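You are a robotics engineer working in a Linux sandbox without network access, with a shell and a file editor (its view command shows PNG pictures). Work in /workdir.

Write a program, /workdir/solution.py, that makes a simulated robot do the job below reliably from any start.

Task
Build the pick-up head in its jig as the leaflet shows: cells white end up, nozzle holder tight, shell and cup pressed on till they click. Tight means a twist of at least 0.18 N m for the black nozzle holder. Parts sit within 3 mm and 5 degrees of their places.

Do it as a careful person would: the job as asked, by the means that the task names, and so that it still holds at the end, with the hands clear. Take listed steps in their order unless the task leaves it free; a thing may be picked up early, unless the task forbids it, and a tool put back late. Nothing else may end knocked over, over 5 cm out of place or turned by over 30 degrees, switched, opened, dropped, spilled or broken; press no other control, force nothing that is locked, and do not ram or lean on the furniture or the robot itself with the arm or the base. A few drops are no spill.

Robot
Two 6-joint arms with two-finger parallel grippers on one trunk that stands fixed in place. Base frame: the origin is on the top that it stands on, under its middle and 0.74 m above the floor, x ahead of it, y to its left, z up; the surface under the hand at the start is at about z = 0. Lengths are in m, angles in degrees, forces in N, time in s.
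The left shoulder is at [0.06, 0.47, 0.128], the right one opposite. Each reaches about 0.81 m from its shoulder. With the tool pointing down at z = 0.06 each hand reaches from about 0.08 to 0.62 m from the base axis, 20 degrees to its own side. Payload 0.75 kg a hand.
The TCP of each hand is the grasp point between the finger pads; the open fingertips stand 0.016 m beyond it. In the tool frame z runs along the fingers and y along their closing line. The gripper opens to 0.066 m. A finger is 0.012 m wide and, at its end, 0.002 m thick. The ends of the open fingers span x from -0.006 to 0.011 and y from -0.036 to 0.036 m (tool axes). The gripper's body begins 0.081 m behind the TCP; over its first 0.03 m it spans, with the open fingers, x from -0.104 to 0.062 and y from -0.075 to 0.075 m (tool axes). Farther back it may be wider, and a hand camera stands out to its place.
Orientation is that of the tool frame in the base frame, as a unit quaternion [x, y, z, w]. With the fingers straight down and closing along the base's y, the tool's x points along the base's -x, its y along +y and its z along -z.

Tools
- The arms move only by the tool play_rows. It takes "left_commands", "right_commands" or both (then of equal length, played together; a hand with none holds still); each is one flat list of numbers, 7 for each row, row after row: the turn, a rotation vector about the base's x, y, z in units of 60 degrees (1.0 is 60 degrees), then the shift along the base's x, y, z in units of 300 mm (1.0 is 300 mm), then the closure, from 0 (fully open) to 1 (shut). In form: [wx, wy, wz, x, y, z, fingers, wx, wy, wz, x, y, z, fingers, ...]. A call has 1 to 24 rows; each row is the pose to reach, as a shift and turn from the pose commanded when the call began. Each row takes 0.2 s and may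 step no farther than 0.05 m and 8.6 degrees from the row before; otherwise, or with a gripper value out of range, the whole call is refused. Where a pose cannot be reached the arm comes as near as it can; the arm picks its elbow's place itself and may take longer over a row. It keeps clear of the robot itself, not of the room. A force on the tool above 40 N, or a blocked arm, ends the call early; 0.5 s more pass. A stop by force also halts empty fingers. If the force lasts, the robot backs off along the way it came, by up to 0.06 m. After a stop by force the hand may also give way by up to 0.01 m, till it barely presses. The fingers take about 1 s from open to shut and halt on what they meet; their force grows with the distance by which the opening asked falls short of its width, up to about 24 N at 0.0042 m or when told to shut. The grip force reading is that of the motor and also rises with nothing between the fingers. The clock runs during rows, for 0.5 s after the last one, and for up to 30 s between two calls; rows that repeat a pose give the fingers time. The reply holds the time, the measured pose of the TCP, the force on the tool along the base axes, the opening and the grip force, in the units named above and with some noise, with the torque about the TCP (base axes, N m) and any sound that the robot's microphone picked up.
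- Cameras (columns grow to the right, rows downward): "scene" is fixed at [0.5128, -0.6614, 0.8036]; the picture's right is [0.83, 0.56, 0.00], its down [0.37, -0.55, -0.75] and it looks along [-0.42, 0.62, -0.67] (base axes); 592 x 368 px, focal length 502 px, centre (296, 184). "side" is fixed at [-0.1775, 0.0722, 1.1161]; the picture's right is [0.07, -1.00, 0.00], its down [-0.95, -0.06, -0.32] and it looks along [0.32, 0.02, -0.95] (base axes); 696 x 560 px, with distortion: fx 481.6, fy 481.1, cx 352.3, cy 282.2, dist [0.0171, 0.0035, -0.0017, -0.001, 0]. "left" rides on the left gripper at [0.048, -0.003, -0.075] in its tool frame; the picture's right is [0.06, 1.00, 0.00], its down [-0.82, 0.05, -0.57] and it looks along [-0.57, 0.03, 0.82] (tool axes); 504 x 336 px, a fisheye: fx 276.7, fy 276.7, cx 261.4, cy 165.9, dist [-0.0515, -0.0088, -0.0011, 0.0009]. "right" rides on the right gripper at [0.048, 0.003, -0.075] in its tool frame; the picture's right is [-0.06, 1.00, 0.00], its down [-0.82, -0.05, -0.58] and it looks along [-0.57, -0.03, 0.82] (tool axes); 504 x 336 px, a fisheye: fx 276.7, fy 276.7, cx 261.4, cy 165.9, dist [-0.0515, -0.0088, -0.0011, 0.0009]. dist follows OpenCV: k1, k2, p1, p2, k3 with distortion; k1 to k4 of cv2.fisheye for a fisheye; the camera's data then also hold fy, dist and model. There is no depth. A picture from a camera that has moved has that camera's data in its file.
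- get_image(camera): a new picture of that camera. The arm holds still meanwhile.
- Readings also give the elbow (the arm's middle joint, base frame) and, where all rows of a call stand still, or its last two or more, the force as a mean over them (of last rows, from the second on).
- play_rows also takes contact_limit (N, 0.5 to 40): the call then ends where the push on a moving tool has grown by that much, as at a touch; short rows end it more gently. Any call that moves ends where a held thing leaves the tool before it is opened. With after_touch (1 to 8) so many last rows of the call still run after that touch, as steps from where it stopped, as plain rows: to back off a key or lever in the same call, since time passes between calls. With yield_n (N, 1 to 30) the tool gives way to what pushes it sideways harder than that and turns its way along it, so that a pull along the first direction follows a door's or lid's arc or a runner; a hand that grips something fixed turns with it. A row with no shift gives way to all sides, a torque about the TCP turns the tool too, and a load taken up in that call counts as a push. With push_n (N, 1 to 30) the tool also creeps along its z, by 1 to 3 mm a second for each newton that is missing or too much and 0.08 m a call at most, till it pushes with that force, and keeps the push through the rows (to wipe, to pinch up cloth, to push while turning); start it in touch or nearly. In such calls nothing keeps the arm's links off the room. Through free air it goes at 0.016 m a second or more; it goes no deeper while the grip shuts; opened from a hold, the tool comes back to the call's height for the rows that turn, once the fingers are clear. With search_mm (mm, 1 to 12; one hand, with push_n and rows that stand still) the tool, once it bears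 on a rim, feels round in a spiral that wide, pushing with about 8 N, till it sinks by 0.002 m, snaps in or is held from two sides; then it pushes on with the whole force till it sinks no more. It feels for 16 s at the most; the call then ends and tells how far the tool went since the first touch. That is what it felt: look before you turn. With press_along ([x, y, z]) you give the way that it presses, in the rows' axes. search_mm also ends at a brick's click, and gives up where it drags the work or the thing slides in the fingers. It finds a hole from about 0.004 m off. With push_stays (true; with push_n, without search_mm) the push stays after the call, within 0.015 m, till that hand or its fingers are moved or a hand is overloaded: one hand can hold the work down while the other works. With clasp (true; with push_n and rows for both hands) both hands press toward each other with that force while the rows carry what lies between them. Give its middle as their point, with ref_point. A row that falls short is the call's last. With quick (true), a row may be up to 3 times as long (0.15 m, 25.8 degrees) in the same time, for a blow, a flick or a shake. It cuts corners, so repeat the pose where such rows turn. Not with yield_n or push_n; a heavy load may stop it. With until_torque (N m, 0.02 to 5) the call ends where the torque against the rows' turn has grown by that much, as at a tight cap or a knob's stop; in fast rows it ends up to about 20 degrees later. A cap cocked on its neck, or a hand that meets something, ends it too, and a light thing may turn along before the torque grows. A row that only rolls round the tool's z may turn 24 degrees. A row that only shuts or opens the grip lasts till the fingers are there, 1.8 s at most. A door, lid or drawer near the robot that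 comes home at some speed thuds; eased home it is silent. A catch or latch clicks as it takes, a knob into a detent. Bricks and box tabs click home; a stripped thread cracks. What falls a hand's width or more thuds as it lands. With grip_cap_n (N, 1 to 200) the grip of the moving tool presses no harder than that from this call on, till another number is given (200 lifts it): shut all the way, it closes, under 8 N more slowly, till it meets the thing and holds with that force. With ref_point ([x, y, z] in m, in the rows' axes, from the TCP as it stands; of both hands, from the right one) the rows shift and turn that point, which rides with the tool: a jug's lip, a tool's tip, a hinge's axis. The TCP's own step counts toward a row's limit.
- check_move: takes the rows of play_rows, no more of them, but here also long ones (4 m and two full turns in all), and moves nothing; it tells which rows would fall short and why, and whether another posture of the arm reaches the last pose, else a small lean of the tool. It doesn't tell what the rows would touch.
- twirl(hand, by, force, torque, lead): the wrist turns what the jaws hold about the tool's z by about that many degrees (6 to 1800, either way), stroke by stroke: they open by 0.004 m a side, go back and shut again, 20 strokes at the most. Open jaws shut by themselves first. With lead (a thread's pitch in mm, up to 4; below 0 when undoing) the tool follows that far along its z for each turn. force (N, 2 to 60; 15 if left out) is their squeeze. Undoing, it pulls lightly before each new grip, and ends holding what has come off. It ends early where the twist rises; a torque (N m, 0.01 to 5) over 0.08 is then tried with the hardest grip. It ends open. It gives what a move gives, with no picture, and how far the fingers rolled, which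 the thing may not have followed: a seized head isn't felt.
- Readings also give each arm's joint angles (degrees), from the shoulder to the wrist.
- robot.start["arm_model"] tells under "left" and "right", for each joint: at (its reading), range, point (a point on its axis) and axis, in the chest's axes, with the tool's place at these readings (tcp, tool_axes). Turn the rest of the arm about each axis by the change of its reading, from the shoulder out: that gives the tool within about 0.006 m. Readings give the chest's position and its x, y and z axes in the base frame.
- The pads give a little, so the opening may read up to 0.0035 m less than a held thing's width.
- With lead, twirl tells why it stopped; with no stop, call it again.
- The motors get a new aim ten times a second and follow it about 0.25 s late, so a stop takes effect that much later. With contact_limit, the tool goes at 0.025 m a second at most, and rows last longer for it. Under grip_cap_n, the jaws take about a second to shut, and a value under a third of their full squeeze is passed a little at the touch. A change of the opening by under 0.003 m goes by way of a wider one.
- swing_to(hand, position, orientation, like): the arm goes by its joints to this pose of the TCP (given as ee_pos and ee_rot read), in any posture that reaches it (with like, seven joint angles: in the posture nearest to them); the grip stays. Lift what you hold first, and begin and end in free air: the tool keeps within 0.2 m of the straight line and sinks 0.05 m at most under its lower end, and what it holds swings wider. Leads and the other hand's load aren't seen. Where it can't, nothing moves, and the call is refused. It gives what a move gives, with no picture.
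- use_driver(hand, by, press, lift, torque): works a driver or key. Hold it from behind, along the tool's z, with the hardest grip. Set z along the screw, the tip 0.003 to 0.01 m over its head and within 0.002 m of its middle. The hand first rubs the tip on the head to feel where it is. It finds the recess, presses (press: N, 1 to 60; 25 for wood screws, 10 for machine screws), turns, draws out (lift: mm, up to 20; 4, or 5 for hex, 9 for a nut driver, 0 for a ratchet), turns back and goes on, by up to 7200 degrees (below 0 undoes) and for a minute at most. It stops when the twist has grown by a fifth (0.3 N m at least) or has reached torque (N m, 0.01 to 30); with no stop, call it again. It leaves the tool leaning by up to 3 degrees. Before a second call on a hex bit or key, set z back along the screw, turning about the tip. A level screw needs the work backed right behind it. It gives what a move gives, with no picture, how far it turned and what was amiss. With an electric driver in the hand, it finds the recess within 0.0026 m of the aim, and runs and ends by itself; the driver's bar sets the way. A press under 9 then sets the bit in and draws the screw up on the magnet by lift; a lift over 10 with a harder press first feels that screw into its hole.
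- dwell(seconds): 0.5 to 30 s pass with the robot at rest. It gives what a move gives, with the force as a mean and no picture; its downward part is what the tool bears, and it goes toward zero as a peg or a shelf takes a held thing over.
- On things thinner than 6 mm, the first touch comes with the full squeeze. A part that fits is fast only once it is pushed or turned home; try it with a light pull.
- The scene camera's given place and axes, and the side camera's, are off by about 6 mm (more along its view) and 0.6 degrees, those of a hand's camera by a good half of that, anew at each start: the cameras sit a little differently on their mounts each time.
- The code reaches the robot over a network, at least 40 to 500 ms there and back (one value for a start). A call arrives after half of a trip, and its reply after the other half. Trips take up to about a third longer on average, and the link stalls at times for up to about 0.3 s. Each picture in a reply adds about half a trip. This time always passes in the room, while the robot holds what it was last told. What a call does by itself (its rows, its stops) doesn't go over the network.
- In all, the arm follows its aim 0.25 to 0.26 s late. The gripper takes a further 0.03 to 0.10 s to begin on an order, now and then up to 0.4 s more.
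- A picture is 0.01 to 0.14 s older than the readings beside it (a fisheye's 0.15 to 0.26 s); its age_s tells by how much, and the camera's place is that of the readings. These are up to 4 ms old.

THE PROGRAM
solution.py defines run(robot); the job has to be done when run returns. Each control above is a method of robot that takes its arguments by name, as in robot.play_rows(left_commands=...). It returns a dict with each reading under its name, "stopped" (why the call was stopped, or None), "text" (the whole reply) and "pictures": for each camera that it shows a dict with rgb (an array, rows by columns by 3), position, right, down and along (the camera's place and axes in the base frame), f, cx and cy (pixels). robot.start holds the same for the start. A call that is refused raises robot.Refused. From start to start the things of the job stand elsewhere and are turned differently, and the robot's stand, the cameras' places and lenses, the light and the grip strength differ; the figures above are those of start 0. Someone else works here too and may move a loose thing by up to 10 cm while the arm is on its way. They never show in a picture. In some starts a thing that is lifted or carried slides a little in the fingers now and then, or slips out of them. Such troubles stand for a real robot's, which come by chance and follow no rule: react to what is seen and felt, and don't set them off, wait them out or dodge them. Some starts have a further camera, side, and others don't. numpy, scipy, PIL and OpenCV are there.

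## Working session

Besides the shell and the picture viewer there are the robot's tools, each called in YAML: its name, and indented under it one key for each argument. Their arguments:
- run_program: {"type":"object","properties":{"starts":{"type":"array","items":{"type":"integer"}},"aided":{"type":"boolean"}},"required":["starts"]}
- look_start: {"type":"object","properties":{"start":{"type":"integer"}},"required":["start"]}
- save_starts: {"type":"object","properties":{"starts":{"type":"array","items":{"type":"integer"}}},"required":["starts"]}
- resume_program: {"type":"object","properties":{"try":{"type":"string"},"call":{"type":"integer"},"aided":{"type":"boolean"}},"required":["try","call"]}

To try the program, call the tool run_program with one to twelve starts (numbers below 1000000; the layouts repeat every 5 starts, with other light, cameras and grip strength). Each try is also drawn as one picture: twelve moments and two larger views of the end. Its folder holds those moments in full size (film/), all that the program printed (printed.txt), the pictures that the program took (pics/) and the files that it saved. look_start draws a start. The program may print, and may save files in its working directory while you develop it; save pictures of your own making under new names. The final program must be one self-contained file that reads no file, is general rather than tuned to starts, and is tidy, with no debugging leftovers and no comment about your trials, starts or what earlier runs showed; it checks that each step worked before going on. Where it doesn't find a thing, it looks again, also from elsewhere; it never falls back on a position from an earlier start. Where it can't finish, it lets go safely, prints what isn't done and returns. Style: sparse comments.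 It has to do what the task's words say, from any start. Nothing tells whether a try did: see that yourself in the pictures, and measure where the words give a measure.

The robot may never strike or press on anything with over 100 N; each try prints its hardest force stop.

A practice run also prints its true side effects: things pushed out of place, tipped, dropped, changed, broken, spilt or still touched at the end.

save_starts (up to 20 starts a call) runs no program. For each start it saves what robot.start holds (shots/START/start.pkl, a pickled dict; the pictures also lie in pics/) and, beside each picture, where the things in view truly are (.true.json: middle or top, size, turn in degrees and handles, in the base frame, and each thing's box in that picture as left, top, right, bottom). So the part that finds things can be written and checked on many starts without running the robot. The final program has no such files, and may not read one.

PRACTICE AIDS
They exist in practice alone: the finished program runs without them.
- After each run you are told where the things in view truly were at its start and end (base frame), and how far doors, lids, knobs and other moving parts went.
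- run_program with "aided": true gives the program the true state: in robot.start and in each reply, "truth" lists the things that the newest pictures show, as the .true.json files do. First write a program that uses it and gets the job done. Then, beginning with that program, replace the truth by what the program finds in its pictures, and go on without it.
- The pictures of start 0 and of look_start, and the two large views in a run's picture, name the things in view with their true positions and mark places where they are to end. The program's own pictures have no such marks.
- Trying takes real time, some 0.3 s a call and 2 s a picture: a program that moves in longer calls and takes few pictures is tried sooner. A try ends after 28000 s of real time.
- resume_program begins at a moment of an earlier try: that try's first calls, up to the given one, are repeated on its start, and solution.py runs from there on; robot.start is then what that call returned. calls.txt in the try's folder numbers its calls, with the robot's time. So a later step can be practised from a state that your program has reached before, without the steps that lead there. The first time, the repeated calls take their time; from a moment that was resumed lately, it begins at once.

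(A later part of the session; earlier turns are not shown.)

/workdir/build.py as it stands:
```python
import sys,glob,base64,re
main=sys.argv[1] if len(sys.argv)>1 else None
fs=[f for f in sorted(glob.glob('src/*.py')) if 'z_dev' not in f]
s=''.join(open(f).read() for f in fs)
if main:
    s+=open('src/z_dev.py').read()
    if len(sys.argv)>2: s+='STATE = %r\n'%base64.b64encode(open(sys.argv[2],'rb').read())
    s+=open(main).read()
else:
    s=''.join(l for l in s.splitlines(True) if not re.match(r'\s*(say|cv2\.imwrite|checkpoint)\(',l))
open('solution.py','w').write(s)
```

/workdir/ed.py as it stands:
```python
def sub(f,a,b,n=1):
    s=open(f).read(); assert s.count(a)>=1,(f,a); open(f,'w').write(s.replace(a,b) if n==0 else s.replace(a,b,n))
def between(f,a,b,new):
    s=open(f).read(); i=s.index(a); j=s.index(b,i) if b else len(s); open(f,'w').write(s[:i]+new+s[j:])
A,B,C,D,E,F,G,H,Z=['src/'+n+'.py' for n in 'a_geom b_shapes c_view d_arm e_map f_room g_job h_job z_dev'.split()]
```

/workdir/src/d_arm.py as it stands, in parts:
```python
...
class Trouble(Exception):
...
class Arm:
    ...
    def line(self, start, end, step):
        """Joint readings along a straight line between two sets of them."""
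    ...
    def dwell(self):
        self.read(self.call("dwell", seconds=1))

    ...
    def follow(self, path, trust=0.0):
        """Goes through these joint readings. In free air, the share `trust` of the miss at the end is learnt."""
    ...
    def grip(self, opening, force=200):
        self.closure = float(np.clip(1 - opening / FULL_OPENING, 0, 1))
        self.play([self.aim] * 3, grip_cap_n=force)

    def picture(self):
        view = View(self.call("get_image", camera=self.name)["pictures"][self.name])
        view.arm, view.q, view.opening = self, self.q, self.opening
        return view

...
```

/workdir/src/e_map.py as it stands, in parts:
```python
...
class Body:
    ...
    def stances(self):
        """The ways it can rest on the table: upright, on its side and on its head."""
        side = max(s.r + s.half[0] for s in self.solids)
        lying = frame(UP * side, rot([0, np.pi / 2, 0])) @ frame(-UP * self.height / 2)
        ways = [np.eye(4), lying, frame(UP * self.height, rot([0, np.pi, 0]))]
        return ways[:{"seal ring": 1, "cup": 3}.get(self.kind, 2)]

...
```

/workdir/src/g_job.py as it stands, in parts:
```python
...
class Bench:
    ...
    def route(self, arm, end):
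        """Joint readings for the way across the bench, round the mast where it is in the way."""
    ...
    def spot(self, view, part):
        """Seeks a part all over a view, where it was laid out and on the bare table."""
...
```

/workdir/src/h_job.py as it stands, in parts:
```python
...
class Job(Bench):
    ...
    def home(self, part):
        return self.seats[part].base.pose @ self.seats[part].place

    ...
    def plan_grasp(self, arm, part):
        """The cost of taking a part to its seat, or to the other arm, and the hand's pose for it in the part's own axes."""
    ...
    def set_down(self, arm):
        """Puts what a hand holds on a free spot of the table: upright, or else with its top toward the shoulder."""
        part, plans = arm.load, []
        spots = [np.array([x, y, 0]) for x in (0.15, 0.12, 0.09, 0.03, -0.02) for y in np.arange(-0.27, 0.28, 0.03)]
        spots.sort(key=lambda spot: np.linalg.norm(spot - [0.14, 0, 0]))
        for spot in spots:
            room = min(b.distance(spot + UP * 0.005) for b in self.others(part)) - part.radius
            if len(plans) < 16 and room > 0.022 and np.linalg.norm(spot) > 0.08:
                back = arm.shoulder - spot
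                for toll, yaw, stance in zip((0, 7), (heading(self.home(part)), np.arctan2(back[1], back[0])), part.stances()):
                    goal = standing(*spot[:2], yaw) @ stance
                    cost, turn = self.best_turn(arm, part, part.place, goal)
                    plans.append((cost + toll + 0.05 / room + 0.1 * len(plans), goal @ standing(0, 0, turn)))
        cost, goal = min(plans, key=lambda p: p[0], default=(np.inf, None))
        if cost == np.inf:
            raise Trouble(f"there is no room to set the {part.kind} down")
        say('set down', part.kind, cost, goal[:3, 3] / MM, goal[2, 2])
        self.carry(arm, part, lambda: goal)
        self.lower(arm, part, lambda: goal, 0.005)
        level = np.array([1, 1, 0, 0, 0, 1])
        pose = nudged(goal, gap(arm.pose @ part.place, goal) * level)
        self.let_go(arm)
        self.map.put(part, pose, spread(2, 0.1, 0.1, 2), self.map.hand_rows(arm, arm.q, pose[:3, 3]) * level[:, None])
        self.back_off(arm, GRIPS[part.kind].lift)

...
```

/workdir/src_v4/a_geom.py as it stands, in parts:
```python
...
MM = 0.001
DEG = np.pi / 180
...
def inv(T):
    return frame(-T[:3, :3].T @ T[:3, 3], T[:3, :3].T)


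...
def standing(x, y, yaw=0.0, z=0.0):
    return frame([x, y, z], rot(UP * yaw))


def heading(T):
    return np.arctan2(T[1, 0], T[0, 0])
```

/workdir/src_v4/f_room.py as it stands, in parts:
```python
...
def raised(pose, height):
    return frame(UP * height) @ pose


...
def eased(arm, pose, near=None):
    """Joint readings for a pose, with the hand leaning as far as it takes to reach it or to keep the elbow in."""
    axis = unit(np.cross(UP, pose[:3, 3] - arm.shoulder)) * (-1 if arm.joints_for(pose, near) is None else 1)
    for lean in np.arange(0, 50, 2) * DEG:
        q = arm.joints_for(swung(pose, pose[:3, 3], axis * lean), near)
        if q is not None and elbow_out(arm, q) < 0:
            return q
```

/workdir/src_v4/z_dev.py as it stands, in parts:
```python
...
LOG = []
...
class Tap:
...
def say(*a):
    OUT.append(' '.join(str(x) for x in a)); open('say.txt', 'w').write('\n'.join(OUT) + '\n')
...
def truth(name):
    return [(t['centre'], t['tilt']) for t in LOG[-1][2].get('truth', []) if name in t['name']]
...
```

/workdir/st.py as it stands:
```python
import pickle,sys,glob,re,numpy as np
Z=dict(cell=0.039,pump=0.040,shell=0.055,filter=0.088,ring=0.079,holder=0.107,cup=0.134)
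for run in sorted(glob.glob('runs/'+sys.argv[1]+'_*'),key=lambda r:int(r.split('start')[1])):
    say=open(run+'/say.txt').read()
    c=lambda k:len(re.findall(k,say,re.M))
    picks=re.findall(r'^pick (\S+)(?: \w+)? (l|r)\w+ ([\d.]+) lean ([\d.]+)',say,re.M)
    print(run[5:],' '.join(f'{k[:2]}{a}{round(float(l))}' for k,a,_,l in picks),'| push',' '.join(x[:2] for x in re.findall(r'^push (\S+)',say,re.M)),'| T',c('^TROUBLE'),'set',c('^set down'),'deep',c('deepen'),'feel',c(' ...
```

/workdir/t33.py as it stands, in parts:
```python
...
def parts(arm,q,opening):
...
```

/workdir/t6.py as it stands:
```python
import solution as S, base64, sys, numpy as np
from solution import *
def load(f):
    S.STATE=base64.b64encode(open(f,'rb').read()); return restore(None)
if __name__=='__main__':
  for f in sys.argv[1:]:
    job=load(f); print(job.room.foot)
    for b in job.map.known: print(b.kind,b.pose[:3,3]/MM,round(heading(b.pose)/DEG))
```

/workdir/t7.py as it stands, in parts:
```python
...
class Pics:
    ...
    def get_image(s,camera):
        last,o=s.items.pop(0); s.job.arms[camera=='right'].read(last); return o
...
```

```bash
cd /workdir && cat > t43.py <<'E'
from t6 import *
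S.say=lambda *a:None
job=load(sys.argv[1]); part=job.parts[int(sys.argv[2])]
for x,y in [(0.15,-0.2),(0.15,-0.06),(0.2,0.0),(0.15,0.2),(0.05,-0.15)]:
    out=[]
    for yaw in range(0,360,30):
        part.place=part.pose=standing(x,y,yaw*DEG)@part.stances()[1]
        r=[]
        for arm in job.arms:
            c,h=job.plan_grasp(arm,part)
            r.append((c,arm.name[0],0 if h is None else np.arccos(-h[2,2])/DEG))
        c,a,l=min(r); out.append(f'{c:4.1f}{a}{l:.0f}')
    print(x,y,' '.join(out))
E
time python3 t43.py runs/047_start25/state_1.pkl 1;  python3 t43.py runs/047_start25/state_6.pkl 6; python3 t43.py runs/047_start25/state_7.pkl 7; python3 t43.py runs/047_start25/state_4.pkl 4
```

```text
0.15 -0.2  1.1r48  1.0r48  0.8l50  1.0l50  0.8l50  2.0r65  1.2r48  1.4r55  3.8r65  2.0r50  1.4r48  1.2r48
0.15 -0.06  7.3r65  6.6l50  4.3l50 10.0r50  7.4r65  9.3r90  2.3r50  3.1r65  2.4r65  2.8r65  1.4r48  3.7r50
0.2 0.0  1.1l50  1.0l50  2.2l50  2.3l50  7.8r65 11.2l50 11.7r50  8.6r65 11.1l130 11.6r65  7.1r50  3.3r50
0.15 0.2  9.1l48  9.2l48  9.4l48  9.8l50 10.5l50  9.6l50  3.1l50  2.2l50  5.0l55 14.4r65  9.2r50  9.4l55
0.05 -0.15  1.6r65  1.1l50  1.4r65  6.8r50  7.2r90  1.5r65  1.1r48  1.3r48  1.7r48  5.2r50  1.7r50  1.9r55
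0.15 -0.2  0.6r48  0.5r48  0.5r48  0.2l50  0.4l50  0.6r48  0.7r55  1.0r55  2.1r90  1.9r90  0.8r65  0.7r55
0.15 -0.06  0.7l50  0.5l50  0.5l50  1.1r90  1.8l50  5.3r90  5.4r90  2.9r55  1.2l90  2.8l90  5.2l90  3.6r50
0.2 0.0  8.3l90  4.9r65  2.4l50  5.3r90  7.9r90  5.3r90  2.7l50  2.6l50  3.7l65  1.1l65  2.8r50  5.6l90
0.15 0.2  0.7l55  0.8l55  0.9l65  1.9l90  2.1l90  1.0l50  0.8l50  0.8l65  1.2l90  1.8l90  1.1l90  0.7l65
0.05 -0.15  0.6r55  0.5r48  0.5l50  1.1r90  1.1r90  0.5r55  0.6r48  0.8r55  1.7r48  3.0r90  1.8r90  0.8r55
Still running in the background as job /tmp/bash_jobs.1000/9335cd75fa6c (pid 10339).
real	3m34.195s
user	3m34.187s
sys	0m0.060s
```

```bash
kill -- -$(cat /tmp/bash_jobs.1000/9335cd75fa6c/pid); cd /workdir && cat > e1.py <<'E'
from ed import *
sub(H,"upright, or else with its top toward the shoulder.","upright, or else lying across the way to the shoulder.")
sub(H,"""                back = arm.shoulder - spot
                for toll, yaw, stance in zip((0, 7), (heading(self.home(part)), np.arctan2(back[1], back[0])), part.stances()):
                    goal = standing(*spot[:2], yaw) @ stance
""","""                ways = [(0, heading(self.home(part)), np.eye(4))]
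                ways += [(7, yaw, stance) for yaw in (0, np.pi) for stance in part.stances()[1:2]]
                for toll, yaw, stance in ways:
                    goal = standing(*spot[:2], yaw) @ stance
""")
sub(H,"len(plans) < 16","len(plans) < 24")
sub(H,"0.1 * len(plans)","0.07 * len(plans)")
sub(H,"upright, or else lying across the way to the shoulder.","upright, or else lying so that a hand can lean sideways to it.")
E
python3 e1.py; cat > x_drop.py <<'E'
DROPS = {}
_carry = Job.carry
def carry(self, arm, part, goal):
    k = self.parts.index(part)
    if k in PLAN and k not in DROPS:
        DROPS[k] = 1
        rng = np.random.default_rng(SEED + k)
        end = eased(arm, raised(goal() @ inv(part.place), 0.01))
        across = self.route(arm, end)
        path = arm.line(arm.q, across[0], 0.015) + across[1:]
        n = int(rng.integers(1, len(path) + 1))
        arm.follow(path[:n])
        w = arm.opening
        say('DROP', part.kind, n, len(path), (arm.pose @ part.place)[:3, 3] / MM)
        arm.grip(w + 0.005); arm.grip(0); arm.dwell()
        arm.picture(); say('  lies', truth(part.kind.split()[-1]))
        raise Trouble('staged')
    return _carry(self, arm, part, goal)
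Job.carry = carry
_run = run
def run(robot):
    global PLAN, SEED
    SEED = int(robot.start['pictures']['scene']['rgb'].sum() % 100000)
    PLAN = PLANS[SEED % len(PLANS)]
    tap = Tap(robot)
    try:
        _run(tap)
        for a in ('left', 'right'): tap.get_image(camera=a)
    finally: pickle.dump((robot.start, LOG), open('log.pkl', 'wb'))
PLANS = [(0, 4, 7), (1, 5, 6), (2, 5, 7), (3, 4, 6)]
E
python3 build.py x_drop.py
```

```text
(no output)
```

run_program:
  starts: [26,30,31,32,33,34,35,36]
  aided: true

```text
start 26: the program ran to its end; ended at 1037 s after 698 calls; force stops 0; side effects: none; picture: runs/048_start26/film.png
truly, at the start (base frame, m): purple cell middle [0.064, 0.304, 0.029], turned 87.0 degrees; purple cell middle [0.061, 0.259, 0.029], turned 87.0 degrees; small air pump middle [0.058, 0.214, 0.03], turned 87.0 degrees; yellow filter middle [0.056, 0.169, 0.016], turned 87.0 degrees; green seal ring middle [0.131, -0.076, 0.015], turned 74.0 degrees; white shell middle [0.243, 0.225, 0.035], turned -88.0 degrees; black nozzle holder middle [0.039, -0.076, 0.026], turned 95.0 degrees; red suction cup middle [0.109, -0.152, 0.009], turned 117.0 degrees; leaflet middle [0.389, -0.58, 0.133], turned -90.0 degrees; white sample box right lid wing middle [0.151, -0.549, 0.002], turned to 0.0 degrees (shut 90.0, open 0.0); white sample box right back ear middle [0.162, -0.65, 0.002], turned to 0.0 degrees (shut 90.0, open 0.0); parts block middle [0.06, 0.236, 0.007], turned -93.0 degrees; white sample box lid middle [0.05, -0.552, 0.002], turned to -0.0 degrees (shut 90.0, open 0.0); white sample box back wall middle [0.05, -0.649, 0.002], turned to -0.0 degrees (shut 90.0, open 0.0)
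truly, at the end (base frame, m): purple cell middle [0.1, 0.031, 0.039], turned 101.0 degrees; purple cell middle [0.1, 0.049, 0.039], turned 89.0 degrees; small air pump middle [0.081, 0.039, 0.04], turned 148.0 degrees; yellow filter middle [0.147, 0.148, 0.007], turned -90.0 degrees; green seal ring middle [0.131, -0.076, 0.015], turned 74.0 degrees; white shell middle [0.09, 0.04, 0.055], turned -90.0 degrees; black nozzle holder middle [0.039, -0.076, 0.026], turned 95.0 degrees; red suction cup middle [0.109, -0.152, 0.009], turned 117.0 degrees; leaflet middle [0.389, -0.58, 0.133], turned -90.0 degrees; white sample box right lid wing middle [0.151, -0.549, 0.002], turned to 0.0 degrees (shut 90.0, open 0.0); parts block middle [0.06, 0.239, 0.007], turned -93.0 degrees; leaflet middle [0.315, -0.055, 0.133], turned -100.0 degrees; white sample box lid middle [0.05, -0.552, 0.002], turned to -0.0 degrees (shut 90.0, open 0.0); white sample box right back ear middle [0.162, -0.65, 0.002], turned to 0.0 degrees (shut 90.0, open 0.0); seal rest middle [0.131, -0.076, 0.008], turned -106.0 degrees
truly, parts that move: white sample box right lid wing turns from 90 (shut) to 0 (open) degrees: 0 at the start, 0 to 0 on the way, 0 at the end; white sample box right back ear turns from 90 (shut) to 0 (open) degrees: 0 at the start, 0 to 0 on the way, 0 at the end; white sample box lid turns from 90 (shut) to 0 (open) degrees: -0 at the start, -0 to -0 on the way, -0 at the end; white sample box back wall turns from 90 (shut) to 0 (open) degrees: -0 at the start, -0 to -0 on the way, -0 at the end; white sample box right side turns from 90 (shut) to 0 (open) degrees: -0 at the start, -0 to -0 on the way, -0 at the end; white sample box left lid wing turns from 90 (shut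) to 0 (open) degrees: 0 at the start, 0 to 0 on the way, 0 at the end
Fitting the shell: staged.
Fitting the filter: staged.
Gave up: the filter could not be fitted. Not fitted: filter, seal ring, nozzle holder, cup.

start 30: the program ran to its end; ended at 1365 s after 839 calls; force stops 0; side effects: none; picture: runs/048_start30/film.png
truly, at the start (base frame, m): purple cell middle [0.015, 0.256, 0.029], turned 103.0 degrees; purple cell middle [0.026, 0.212, 0.029], turned 103.0 degrees; small air pump middle [0.036, 0.168, 0.03], turned 103.0 degrees; yellow filter middle [0.046, 0.124, 0.016], turned 103.0 degrees; green seal ring middle [0.171, -0.023, 0.015], turned 82.0 degrees; white shell middle [0.164, 0.212, 0.035], turned -95.0 degrees; black nozzle holder middle [0.117, -0.131, 0.026], turned 128.0 degrees; red suction cup middle [0.211, -0.146, 0.009], turned 115.0 degrees; leaflet middle [0.439, -0.53, 0.133], turned -90.0 degrees; white sample box right lid wing middle [0.201, -0.499, 0.002], turned to 0.0 degrees (shut 90.0, open 0.0); white sample box right back ear middle [0.212, -0.6, 0.002], turned to 0.0 degrees (shut 90.0, open 0.0); white sample box right side middle [0.212, -0.702, 0.002], turned to -0.0 degrees (shut 90.0, open 0.0); white sample box lid middle [0.1, -0.502, 0.002], turned to -0.0 degrees (shut 90.0, open 0.0); white sample box lid flap middle [0.1, -0.41, 0.002], turned to 0.0 degrees (shut 90.0, open 0.0); white sample box back wall middle [0.1, -0.599, 0.002], turned to -0.0 degrees (shut 90.0, open 0.0); parts block middle [0.031, 0.19, 0.007], turned -77.0 degrees
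truly, at the end (base frame, m): purple cell middle [0.15, 0.08, 0.039], turned 123.0 degrees; purple cell middle [0.15, 0.099, 0.039], turned 123.0 degrees; small air pump middle [0.131, 0.089, 0.04], turned 179.0 degrees; yellow filter middle [0.14, 0.09, 0.088], turned 122.0 degrees; green seal ring middle [0.14, 0.089, 0.079], turned -44.0 degrees; white shell middle [0.14, 0.09, 0.055], turned -90.0 degrees; black nozzle holder middle [0.14, 0.09, 0.107], turned 87.0 degrees; red suction cup middle [0.14, 0.09, 0.134], turned 108.0 degrees; leaflet middle [0.439, -0.53, 0.133], turned -90.0 degrees; white sample box right lid wing middle [0.201, -0.499, 0.002], turned to 0.0 degrees (shut 90.0, open 0.0); white sample box lid flap middle [0.1, -0.41, 0.002], turned to 0.0 degrees (shut 90.0, open 0.0); white sample box lid middle [0.1, -0.502, 0.002], turned to -0.0 degrees (shut 90.0, open 0.0); white sample box right back ear middle [0.212, -0.6, 0.002], turned to 0.0 degrees (shut 90.0, open 0.0); white sample box back wall middle [0.1, -0.599, 0.002], turned to -0.0 degrees (shut 90.0, open 0.0); parts block middle [0.031, 0.19, 0.007], turned -77.0 degrees; leaflet middle [0.425, -0.046, 0.133], turned -83.0 degrees
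truly, parts that move: white sample box right lid wing turns from 90 (shut) to 0 (open) degrees: 0 at the start, 0 to 0 on the way, 0 at the end; white sample box right back ear turns from 90 (shut) to 0 (open) degrees: 0 at the start, 0 to 0 on the way, 0 at the end; white sample box right side turns from 90 (shut) to 0 (open) degrees: -0 at the start, -0 to -0 on the way, -0 at the end; white sample box lid turns from 90 (shut) to 0 (open) degrees: -0 at the start, -0 to -0 on the way, -0 at the end; white sample box lid flap turns from 90 (shut) to 0 (open) degrees: 0 at the start, 0 to 0 on the way, 0 at the end; white sample box back wall turns from 90 (shut) to 0 (open) degrees: -0 at the start, -0 to -0 on the way, -0 at the end
Fitting the cell: staged.
Fitting the seal ring: staged.
Fitting the nozzle holder: staged.
The pick-up head is built.

start 31: the program ran to its end; ended at 2507 s after 1473 calls; force stops 0; side effects: none; picture: runs/048_start31/film.png
truly, at the start (base frame, m): purple cell middle [0.064, 0.304, 0.029], turned 87.0 degrees; purple cell middle [0.061, 0.259, 0.029], turned 87.0 degrees; small air pump middle [0.058, 0.214, 0.03], turned 87.0 degrees; yellow filter middle [0.056, 0.169, 0.016], turned 87.0 degrees; green seal ring middle [0.131, -0.076, 0.015], turned 74.0 degrees; white shell middle [0.243, 0.225, 0.035], turned -88.0 degrees; black nozzle holder middle [0.039, -0.076, 0.026], turned 95.0 degrees; red suction cup middle [0.109, -0.152, 0.009], turned 117.0 degrees; leaflet middle [0.389, -0.58, 0.133], turned -90.0 degrees; white sample box right lid wing middle [0.151, -0.549, 0.002], turned to 0.0 degrees (shut 90.0, open 0.0); white sample box right back ear middle [0.162, -0.65, 0.002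], turned to 0.0 degrees (shut 90.0, open 0.0); white sample box lid middle [0.05, -0.552, 0.002], turned to -0.0 degrees (shut 90.0, open 0.0); parts block middle [0.06, 0.236, 0.007], turned -93.0 degrees; white sample box back wall middle [0.05, -0.649, 0.002], turned to -0.0 degrees (shut 90.0, open 0.0)
truly, at the end (base frame, m): purple cell middle [0.099, 0.03, 0.039], turned 108.0 degrees; purple cell middle [0.1, 0.05, 0.039], turned -73.0 degrees; small air pump middle [0.08, 0.041, 0.04], turned 138.0 degrees; yellow filter middle [0.09, 0.04, 0.088], turned 29.0 degrees; green seal ring middle [0.09, 0.04, 0.079], turned 83.0 degrees; white shell middle [0.09, 0.04, 0.055], turned -91.0 degrees; black nozzle holder middle [0.09, 0.04, 0.107], turned 87.0 degrees; red suction cup middle [0.023, 0.146, 0.008], turned 17.0 degrees; leaflet middle [0.389, -0.58, 0.133], turned -90.0 degrees; white sample box right lid wing middle [0.151, -0.549, 0.002], turned to 0.0 degrees (shut 90.0, open 0.0); parts block middle [0.062, 0.227, 0.007], turned -91.0 degrees; leaflet middle [0.314, -0.056, 0.133], turned -100.0 degrees; white sample box lid middle [0.05, -0.552, 0.002], turned to -0.0 degrees (shut 90.0, open 0.0); white sample box right back ear middle [0.162, -0.65, 0.002], turned to 0.0 degrees (shut 90.0, open 0.0); seal rest middle [0.136, -0.076, 0.008], turned -107.0 degrees
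truly, parts that move: white sample box right lid wing turns from 90 (shut) to 0 (open) degrees: 0 at the start, 0 to 0 on the way, 0 at the end; white sample box right back ear turns from 90 (shut) to 0 (open) degrees: 0 at the start, 0 to 0 on the way, 0 at the end; white sample box lid turns from 90 (shut) to 0 (open) degrees: -0 at the start, -0 to -0 on the way, -0 at the end; white sample box back wall turns from 90 (shut) to 0 (open) degrees: -0 at the start, -0 to -0 on the way, -0 at the end; white sample box right side turns from 90 (shut) to 0 (open) degrees: -0 at the start, -0 to -0 on the way, -0 at the end; white sample box left lid wing turns from 90 (shut) to 0 (open) degrees: 0 at the start, 0 to 0 on the way, 0 at the end
Fitting the cell: staged.
Fitting the filter: staged.
Fitting the cup: staged.
Fitting the cup: the cup could not be picked up.
Fitting the cup: the cup could not be picked up.
Fitting the cup: the left arm fell short.
Fitting the cup: the left arm fell short.
Fitting the cup: the left arm fell short.
Gave up: the cup could not be fitted. Not fitted: cup.

start 32: the program ran to its end; ended at 1475 s after 1022 calls; force stops 0; side effects: none; picture: runs/048_start32/film.png
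truly, at the start (base frame, m): purple cell middle [0.002, 0.338, 0.029], turned 93.0 degrees; purple cell middle [0.005, 0.293, 0.029], turned 93.0 degrees; small air pump middle [0.007, 0.248, 0.03], turned 93.0 degrees; yellow filter middle [0.009, 0.203, 0.016], turned 93.0 degrees; green seal ring middle [0.033, -0.097, 0.015], turned 63.0 degrees; white shell middle [0.104, 0.336, 0.035], turned -98.0 degrees; black nozzle holder middle [0.173, 0.001, 0.026], turned 103.0 degrees; red suction cup middle [0.132, -0.231, 0.009], turned 115.0 degrees; leaflet middle [0.369, 0.106, 0.133], turned -92.0 degrees; grey end plate middle [0.14, 0.09, 0.018], turned -90.0 degrees; seal rest middle [0.033, -0.097, 0.008], turned -117.0 degrees; parts block middle [0.006, 0.271, 0.007], turned -87.0 degrees
truly, at the end (base frame, m): purple cell middle [0.149, 0.08, 0.039], turned 145.0 degrees; purple cell middle [0.15, 0.1, 0.039], turned 120.0 degrees; small air pump middle [0.13, 0.09, 0.04], turned 110.0 degrees; yellow filter middle [0.14, 0.09, 0.088], turned 113.0 degrees; green seal ring middle [0.14, 0.09, 0.079], turned 162.0 degrees; white shell middle [0.14, 0.09, 0.055], turned -91.0 degrees; black nozzle holder middle [0.14, 0.09, 0.107], turned 96.0 degrees; red suction cup middle [-0.028, -0.086, 0.008], turned -96.0 degrees; leaflet middle [0.439, -0.53, 0.133], turned -90.0 degrees; white sample box right lid wing middle [0.202, -0.499, 0.002], turned to 0.0 degrees (shut 90.0, open 0.0); white sample box lid flap middle [0.1, -0.41, 0.002], turned to 0.0 degrees (shut 90.0, open 0.0); white sample box lid middle [0.1, -0.502, 0.002], turned to -0.0 degrees (shut 90.0, open 0.0); leaflet middle [0.369, 0.106, 0.133], turned -92.0 degrees; white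 sample box right back ear middle [0.212, -0.6, 0.002], turned to 0.0 degrees (shut 90.0, open 0.0); parts block middle [0.006, 0.27, 0.007], turned -87.0 degrees; white sample box back wall middle [0.1, -0.599, 0.002], turned to -0.0 degrees (shut 90.0, open 0.0)
truly, parts that move: white sample box lid flap turns from 90 (shut) to 0 (open) degrees: 0 at the start, 0 to 0 on the way, 0 at the end; white sample box right lid wing turns from 90 (shut) to 0 (open) degrees: 0 at the start, 0 to 0 on the way, 0 at the end; white sample box lid turns from 90 (shut) to 0 (open) degrees: -0 at the start, -0 to -0 on the way, -0 at the end; white sample box right back ear turns from 90 (shut) to 0 (open) degrees: 0 at the start, 0 to 0 on the way, 0 at the end; white sample box back wall turns from 90 (shut) to 0 (open) degrees: -0 at the start, -0 to -0 on the way, -0 at the end
Fitting the pump: staged.
Fitting the seal ring: staged.
Fitting the seal ring: the seal ring could not be picked up.
Fitting the cup: staged.
Fitting the cup: the right arm finds no way.
Fitting the cup: the right arm finds no way.
Fitting the cup: the right arm finds no way.
Fitting the cup: the right arm finds no way.
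Fitting the cup: the right arm finds no way.
Fitting the cup: the right arm finds no way.
Fitting the cup: the right arm finds no way.
Fitting the cup: the right arm finds no way.
Fitting the cup: the right arm finds no way.
Gave up: the cup could not be fitted. Not fitted: cup.

start 33: the program ran to its end; ended at 281 s after 175 calls; force stops 0; side effects: none; picture: runs/048_start33/film.png
truly, at the start (base frame, m): purple cell middle [0.009, 0.309, 0.029], turned 102.0 degrees; purple cell middle [0.018, 0.265, 0.029], turned 102.0 degrees; small air pump middle [0.027, 0.221, 0.03], turned 102.0 degrees; yellow filter middle [0.036, 0.177, 0.016], turned 102.0 degrees; green seal ring middle [0.027, -0.118, 0.015], turned 68.0 degrees; white shell middle [0.248, 0.142, 0.035], turned -74.0 degrees; black nozzle holder middle [0.144, -0.174, 0.026], turned 117.0 degrees; red suction cup middle [0.189, -0.29, 0.009], turned 115.0 degrees; leaflet middle [0.389, -0.58, 0.133], turned -90.0 degrees; leaflet middle [0.392, 0.15, 0.133], turned -89.0 degrees; white sample box right lid wing middle [0.151, -0.549, 0.002], turned to 0.0 degrees (shut 90.0, open 0.0); white sample box right back ear middle [0.162, -0.65, 0.002], turned to 0.0 degrees (shut 90.0, open 0.0); white sample box lid middle [0.05, -0.552, 0.002], turned to -0.0 degrees (shut 90.0, open 0.0); parts block middle [0.023, 0.243, 0.007], turned -78.0 degrees; white sample box back wall middle [0.05, -0.649, 0.002], turned to -0.0 degrees (shut 90.0, open 0.0)
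truly, at the end (base frame, m): purple cell middle [0.12, 0.395, 0.007], turned 82.0 degrees; purple cell middle [0.099, 0.05, 0.039], turned 108.0 degrees; small air pump middle [0.027, 0.221, 0.03], turned 102.0 degrees; yellow filter middle [0.036, 0.176, 0.016], turned 102.0 degrees; green seal ring middle [0.027, -0.118, 0.015], turned 68.0 degrees; white shell middle [0.248, 0.142, 0.035], turned -74.0 degrees; black nozzle holder middle [0.144, -0.174, 0.026], turned 117.0 degrees; red suction cup middle [0.189, -0.29, 0.009], turned 115.0 degrees; leaflet middle [0.389, -0.58, 0.133], turned -90.0 degrees; leaflet middle [0.392, 0.15, 0.133], turned -89.0 degrees; white sample box right lid wing middle [0.151, -0.549, 0.002], turned to 0.0 degrees (shut 90.0, open 0.0); parts block middle [0.023, 0.243, 0.007], turned -78.0 degrees; white sample box lid middle [0.05, -0.552, 0.002], turned to -0.0 degrees (shut 90.0, open 0.0); white sample box right back ear middle [0.162, -0.65, 0.002], turned to 0.0 degrees (shut 90.0, open 0.0)
truly, parts that move: white sample box right lid wing turns from 90 (shut) to 0 (open) degrees: 0 at the start, 0 to 0 on the way, 0 at the end; white sample box right back ear turns from 90 (shut) to 0 (open) degrees: 0 at the start, 0 to 0 on the way, 0 at the end; white sample box lid turns from 90 (shut) to 0 (open) degrees: -0 at the start, -0 to -0 on the way, -0 at the end; white sample box back wall turns from 90 (shut) to 0 (open) degrees: -0 at the start, -0 to -0 on the way, -0 at the end; white sample box right side turns from 90 (shut) to 0 (open) degrees: -0 at the start, -0 to -0 on the way, -0 at the end; white sample box left lid wing turns from 90 (shut) to 0 (open) degrees: 0 at the start, 0 to 0 on the way, 0 at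 the end
Fitting the cell: staged.
Fitting the cell: the cell is out of reach.
Fitting the cell: the cell is out of reach.
Fitting the cell: the cell is out of reach.
Fitting the cell: the cell is out of reach.
Fitting the cell: the cell is out of reach.
Fitting the cell: the cell is out of reach.
Fitting the cell: the cell is out of reach.
Fitting the cell: the cell is out of reach.
Fitting the cell: the cell is out of reach.
Gave up: the cell could not be fitted. Not fitted: cell, pump, shell, filter, seal ring, nozzle holder, cup.

start 34: the program ran to its end; ended at 837 s after 455 calls; force stops 0; side effects: ph shell is still touched; picture: runs/048_start34/film.png
truly, at the start (base frame, m): purple cell middle [0.104, -0.301, 0.029], turned -119.0 degrees; purple cell middle [0.126, -0.261, 0.029], turned -119.0 degrees; small air pump middle [0.148, -0.222, 0.03], turned -119.0 degrees; yellow filter middle [0.17, -0.183, 0.016], turned -119.0 degrees; green seal ring middle [0.055, 0.095, 0.015], turned -58.0 degrees; white shell middle [0.018, -0.308, 0.035], turned 97.0 degrees; black nozzle holder middle [0.098, -0.034, 0.026], turned -129.0 degrees; red suction cup middle [-0.036, 0.131, 0.009], turned -98.0 degrees; parts block middle [0.137, -0.242, 0.007], turned 61.0 degrees; white sample box left lid wing middle [0.151, 0.449, 0.002], turned to 0.0 degrees (shut 90.0, open 0.0); white sample box left back ear middle [0.162, 0.55, 0.002], turned to 0.0 degrees (shut 90.0, open 0.0); white sample box left side middle [0.162, 0.652, 0.002], turned to 0.0 degrees (shut 90.0, open 0.0); white sample box lid middle [0.05, 0.452, 0.002], turned to -0.0 degrees (shut 90.0, open 0.0)
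truly, at the end (base frame, m): purple cell middle [0.0, -0.13, 0.039], turned -126.0 degrees; purple cell middle [0.0, -0.149, 0.039], turned -69.0 degrees; small air pump middle [0.019, -0.139, 0.04], turned 22.0 degrees; yellow filter middle [0.171, -0.182, 0.016], turned -119.0 degrees; green seal ring middle [0.055, 0.095, 0.015], turned -58.0 degrees; white shell middle [0.068, -0.335, 0.029], turned -117.0 degrees; black nozzle holder middle [0.098, -0.034, 0.026], turned -129.0 degrees; red suction cup middle [-0.036, 0.131, 0.009], turned -98.0 degrees; white sample box left lid wing middle [0.151, 0.449, 0.002], turned to 0.0 degrees (shut 90.0, open 0.0); parts block middle [0.138, -0.241, 0.007], turned 61.0 degrees; white sample box left back ear middle [0.162, 0.55, 0.002], turned to 0.0 degrees (shut 90.0, open 0.0); white sample box lid flap middle [0.05, 0.36, 0.002], turned to 0.0 degrees (shut 90.0, open 0.0); white sample box lid middle [0.05, 0.452, 0.002], turned to -0.0 degrees (shut 90.0, open 0.0); white sample box back wall middle [0.05, 0.549, 0.002], turned to -0.0 degrees (shut 90.0, open 0.0); white sample box left side middle [0.162, 0.652, 0.002], turned to 0.0 degrees (shut 90.0, open 0.0); white sample box right lid wing middle [-0.051, 0.449, 0.002], turned to 0.0 degrees (shut 90.0, open 0.0)
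truly, parts that move: white sample box left lid wing turns from 90 (shut) to 0 (open) degrees: 0 at the start, 0 to 0 on the way, 0 at the end; white sample box left back ear turns from 90 (shut) to 0 (open) degrees: 0 at the start, 0 to 0 on the way, 0 at the end; white sample box left side turns from 90 (shut) to 0 (open) degrees: 0 at the start, 0 to 0 on the way, 0 at the end; white sample box lid turns from 90 (shut) to 0 (open) degrees: -0 at the start, -0 to -0 on the way, -0 at the end; white sample box lid flap turns from 90 (shut) to 0 (open) degrees: 0 at the start, 0 to 0 on the way, 0 at the end; white sample box left front ear turns from 90 (shut) to 0 (open) degrees: -0 at the start, -0 to -0 on the way, -0 at the end; white sample box right lid wing turns from 90 (shut) to 0 (open) degrees: 0 at the start, 0 to 0 on the way, 0 at the end; white sample box back wall turns from 90 (shut) to 0 (open) degrees: -0 at the start, -0 to -0 on the way, -0 at the end
Fitting the shell: staged.
Fitting the shell: the shell could not be picked up.
Fitting the shell: the shell could not be picked up.
Fitting the shell: the shell could not be picked up.
Fitting the shell: the shell is out of reach.
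Fitting the shell: the shell is out of reach.
Fitting the shell: the shell is out of reach.
Fitting the shell: the shell is out of reach.
Fitting the shell: the shell is out of reach.
Fitting the shell: the shell is out of reach.
Gave up: the shell could not be fitted. Not fitted: shell, filter, seal ring, nozzle holder, cup.

start 35: the program ran to its end; ended at 2318 s after 966 calls; force stops 0; side effects: none; picture: runs/048_start35/film.png
truly, at the start (base frame, m): purple cell middle [0.015, 0.256, 0.029], turned 103.0 degrees; purple cell middle [0.026, 0.212, 0.029], turned 103.0 degrees; small air pump middle [0.036, 0.168, 0.03], turned 103.0 degrees; yellow filter middle [0.046, 0.124, 0.016], turned 103.0 degrees; green seal ring middle [0.171, -0.023, 0.015], turned 82.0 degrees; white shell middle [0.164, 0.212, 0.035], turned -95.0 degrees; black nozzle holder middle [0.117, -0.131, 0.026], turned 128.0 degrees; red suction cup middle [0.211, -0.146, 0.009], turned 115.0 degrees; leaflet middle [0.425, -0.045, 0.133], turned -83.0 degrees; seal rest middle [0.171, -0.023, 0.008], turned -98.0 degrees; grey end plate middle [0.14, 0.09, 0.018], turned -90.0 degrees; parts block middle [0.031, 0.19, 0.007], turned -77.0 degrees
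truly, at the end (base frame, m): purple cell middle [0.149, 0.08, 0.039], turned 126.0 degrees; purple cell middle [0.15, 0.099, 0.039], turned 123.0 degrees; small air pump middle [0.034, 0.188, 0.021], turned -177.0 degrees; yellow filter middle [0.046, 0.125, 0.016], turned 103.0 degrees; green seal ring middle [0.171, -0.023, 0.015], turned 82.0 degrees; white shell middle [0.164, 0.212, 0.035], turned -95.0 degrees; black nozzle holder middle [0.117, -0.131, 0.026], turned 128.0 degrees; red suction cup middle [0.211, -0.146, 0.009], turned 115.0 degrees; leaflet middle [0.439, -0.53, 0.133], turned -90.0 degrees; white sample box right lid wing middle [0.202, -0.499, 0.002], turned to 0.0 degrees (shut 90.0, open 0.0); white sample box lid flap middle [0.1, -0.41, 0.002], turned to 0.0 degrees (shut 90.0, open 0.0); white sample box lid middle [0.1, -0.502, 0.002], turned to -0.0 degrees (shut 90.0, open 0.0); white sample box right back ear middle [0.212, -0.6, 0.002], turned to 0.0 degrees (shut 90.0, open 0.0); leaflet middle [0.425, -0.045, 0.133], turned -83.0 degrees; white sample box back wall middle [0.1, -0.599, 0.002], turned to -0.0 degrees (shut 90.0, open 0.0); parts block middle [0.03, 0.19, 0.007], turned -77.0 degrees
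truly, parts that move: white sample box lid flap turns from 90 (shut) to 0 (open) degrees: 0 at the start, 0 to 0 on the way, 0 at the end; white sample box right lid wing turns from 90 (shut) to 0 (open) degrees: 0 at the start, 0 to 0 on the way, 0 at the end; white sample box lid turns from 90 (shut) to 0 (open) degrees: -0 at the start, -0 to -0 on the way, -0 at the end; white sample box right back ear turns from 90 (shut) to 0 (open) degrees: 0 at the start, 0 to 0 on the way, 0 at the end; white sample box back wall turns from 90 (shut) to 0 (open) degrees: -0 at the start, -0 to -0 on the way, -0 at the end
Fitting the pump: staged.
Fitting the pump: the pump is nowhere to be seen.
Fitting the pump: the pump could not be picked up.
Fitting the pump: the pump could not be picked up.
Fitting the pump: the pump could not be picked up.
Fitting the pump: the pump could not be picked up.
Fitting the pump: the pump could not be picked up.
Fitting the pump: the pump could not be picked up.
Fitting the pump: the pump could not be picked up.
Fitting the pump: the pump could not be picked up.
Gave up: the pump could not be fitted. Not fitted: pump, shell, filter, seal ring, nozzle holder, cup.

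start 36: the program ran to its end; ended at 1202 s after 772 calls; force stops 0; side effects: none; picture: runs/048_start36/film.png
truly, at the start (base frame, m): purple cell middle [0.064, 0.304, 0.029], turned 87.0 degrees; purple cell middle [0.061, 0.259, 0.029], turned 87.0 degrees; small air pump middle [0.058, 0.214, 0.03], turned 87.0 degrees; yellow filter middle [0.056, 0.169, 0.016], turned 87.0 degrees; green seal ring middle [0.131, -0.076, 0.015], turned 74.0 degrees; white shell middle [0.243, 0.225, 0.035], turned -88.0 degrees; black nozzle holder middle [0.039, -0.076, 0.026], turned 95.0 degrees; red suction cup middle [0.109, -0.152, 0.009], turned 117.0 degrees; leaflet middle [0.389, -0.58, 0.133], turned -90.0 degrees; white sample box right lid wing middle [0.151, -0.549, 0.002], turned to 0.0 degrees (shut 90.0, open 0.0); white sample box right back ear middle [0.162, -0.65, 0.002], turned to 0.0 degrees (shut 90.0, open 0.0); parts block middle [0.06, 0.236, 0.007], turned -93.0 degrees; white sample box lid middle [0.05, -0.552, 0.002], turned to -0.0 degrees (shut 90.0, open 0.0); white sample box back wall middle [0.05, -0.649, 0.002], turned to -0.0 degrees (shut 90.0, open 0.0)
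truly, at the end (base frame, m): purple cell middle [0.1, 0.03, 0.039], turned 99.0 degrees; purple cell middle [0.1, 0.049, 0.039], turned 90.0 degrees; small air pump middle [0.081, 0.041, 0.04], turned 136.0 degrees; yellow filter middle [0.09, 0.04, 0.088], turned 85.0 degrees; green seal ring middle [0.09, 0.04, 0.079], turned 66.0 degrees; white shell middle [0.09, 0.04, 0.055], turned -91.0 degrees; black nozzle holder middle [0.09, 0.04, 0.107], turned 128.0 degrees; red suction cup middle [0.09, 0.04, 0.134], turned 115.0 degrees; leaflet middle [0.389, -0.58, 0.133], turned -90.0 degrees; white sample box right lid wing middle [0.151, -0.549, 0.002], turned to 0.0 degrees (shut 90.0, open 0.0); parts block middle [0.06, 0.236, 0.007], turned -93.0 degrees; leaflet middle [0.313, -0.055, 0.133], turned -100.0 degrees; white sample box lid middle [0.05, -0.552, 0.002], turned to -0.0 degrees (shut 90.0, open 0.0); white sample box right back ear middle [0.162, -0.65, 0.002], turned to 0.0 degrees (shut 90.0, open 0.0); seal rest middle [0.126, -0.075, 0.008], turned -106.0 degrees; white sample box back wall middle [0.05, -0.649, 0.002], turned to -0.0 degrees (shut 90.0, open 0.0)
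truly, parts that move: white sample box right lid wing turns from 90 (shut) to 0 (open) degrees: 0 at the start, 0 to 0 on the way, 0 at the end; white sample box right back ear turns from 90 (shut) to 0 (open) degrees: 0 at the start, 0 to 0 on the way, 0 at the end; white sample box lid turns from 90 (shut) to 0 (open) degrees: -0 at the start, -0 to -0 on the way, -0 at the end; white sample box back wall turns from 90 (shut) to 0 (open) degrees: -0 at the start, -0 to -0 on the way, -0 at the end; white sample box right side turns from 90 (shut) to 0 (open) degrees: -0 at the start, -0 to -0 on the way, -0 at the end; white sample box left lid wing turns from 90 (shut) to 0 (open) degrees: 0 at the start, 0 to 0 on the way, 0 at the end
Fitting the shell: staged.
Fitting the filter: staged.
Fitting the nozzle holder: staged.
The pick-up head is built.
```

```bash
cd /workdir && ls && wc -l src/*.py && python3 st.py 048
```

```text
ba.pkl
ba.py
ba0.pkl
bound.pkl
build.py
cam.py
e1.py
ed.py
errm.py
explore.py
fing.py
jigba.py
kin.py
lst.py
mont.py
pics
plot.py
replay.py
runs
shots
show.sh
solution.py
src
src_v1
src_v2
src_v3
src_v4
st.py
start0
t1.py
t10.py
t11.py
t12.py
t13.py
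t14.py
t15.py
t16.py
t17.py
t18.py
t19.py
t2.py
t20.py
t21.py
t22.py
t23.py
t24.py
t25.py
t26.py
t27.py
t28.py
t29.py
t3.py
t30.py
t31.py
t32.py
t33.py
t34.py
t35.py
t36.py
t37.py
t38.py
t4.py
t40.py
t41.py
t42.py
t43.py
t5.py
t6.py
t7.py
t8.py
t9.py
tmp
v
x_all.py
x_cell.py
x_cup.py
x_drop.py
x_hold.py
x_id.py
x_lib.py
x_probe.py
x_probe2.py
x_ring.py
x_sag.py
x_screw.py
x_shell.py
x_survey.py
x_tq.py
   81 src/a_geom.py
  111 src/b_shapes.py
  174 src/c_view.py
  281 src/d_arm.py
  305 src/e_map.py
  121 src/f_room.py
  173 src/g_job.py
  581 src/h_job.py
   63 src/z_dev.py
 1890 total
048_start26 cel12 cel20 pul0 shl0 shl28 shl28 fil0 fil130 fir130 fil90 fil90 fil90 fil90 fil90 fil90 fil90 | push pu | T 2 set 8 deep 0 feel 0 enter 14 pop 0 ring []
048_start30 cel0 cel0 cel0 pul0 shl0 fil0 sel0 sel0 nor12 nol0 cur12 | push se cu | T 3 set 0 deep 0 feel 0 enter 10 pop 0 ring ['18.84', '17.79']
048_start31 cel6 cel50 cel65 cel20 pul0 shl0 fil0 fil55 fil55 ser0 nol6 cur0 cur130 cur130 cur130 cur65 cur90 cur48 cul90 cul130 cul130 cul130 cur50 cur55 cul130 cul130 cul130 cul65 cul90 cul50 cul90 cul90 cul50 cul50 cul55 cul90 cul130 cul130 cul130 cul130 | push  | T 8 set 2 deep 0 feel 0 enter 34 pop 0 ring ['18.83']
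048_start32 cel0 cel36 pul0 pul55 shl28 fil0 ser0 ser0 ser0 ser0 ser0 ser0 sel0 sel0 ser0 sel0 nol0 cur12 cur90 cur90 cur48 cur48 cur48 cur48 cur48 cur48 cur48 cur48 cur48 | push se | T 13 set 0 deep 0 feel 1 enter 18 pop 0 ring ['18.64', '18.42']
048_start33 cel6 cel20 | push  | T 10 set 0 deep 0 feel 0 enter 8 pop 0 ring []
048_start34 cer0 cer12 pur0 shr6 shr6 shr0 shr0 shr12 shr28 shr0 shr48 shr90 shr0 shr0 shr0 shr0 shr12 shr50 shr50 shr130 shr55 shr0 shr6 | push  | T 10 set 0 deep 0 feel 0 enter 32 pop 0 ring []
048_start35 cel0 cel0 pul0 pur6 pur0 pur6 pur0 pur0 pur0 pur0 pur0 pur0 pul0 pul0 pul0 pul0 pul0 pul0 pul0 pul0 pul0 pul0 pul0 pur0 pur0 pur0 pur0 pur0 pur0 pul0 pul0 pul0 pul0 pul0 pul0 pul0 pul0 pul0 pul0 pul0 pul50 pul0 pul0 pul0 pul0 pul0 pul0 pul0 pul0 pul0 pul0 pul0 | push  | T 10 set 0 deep 0 feel 0 enter 80 pop 0 ring []
048_start36 cel6 cel20 pul0 shl0 shr50 shl0 shl130 shl50 shl0 shl0 fil0 fil0 sel0 nol6 nor0 cur0 | push cu | T 3 set 0 deep 0 feel 1 enter 17 pop 0 ring ['19.05']
```

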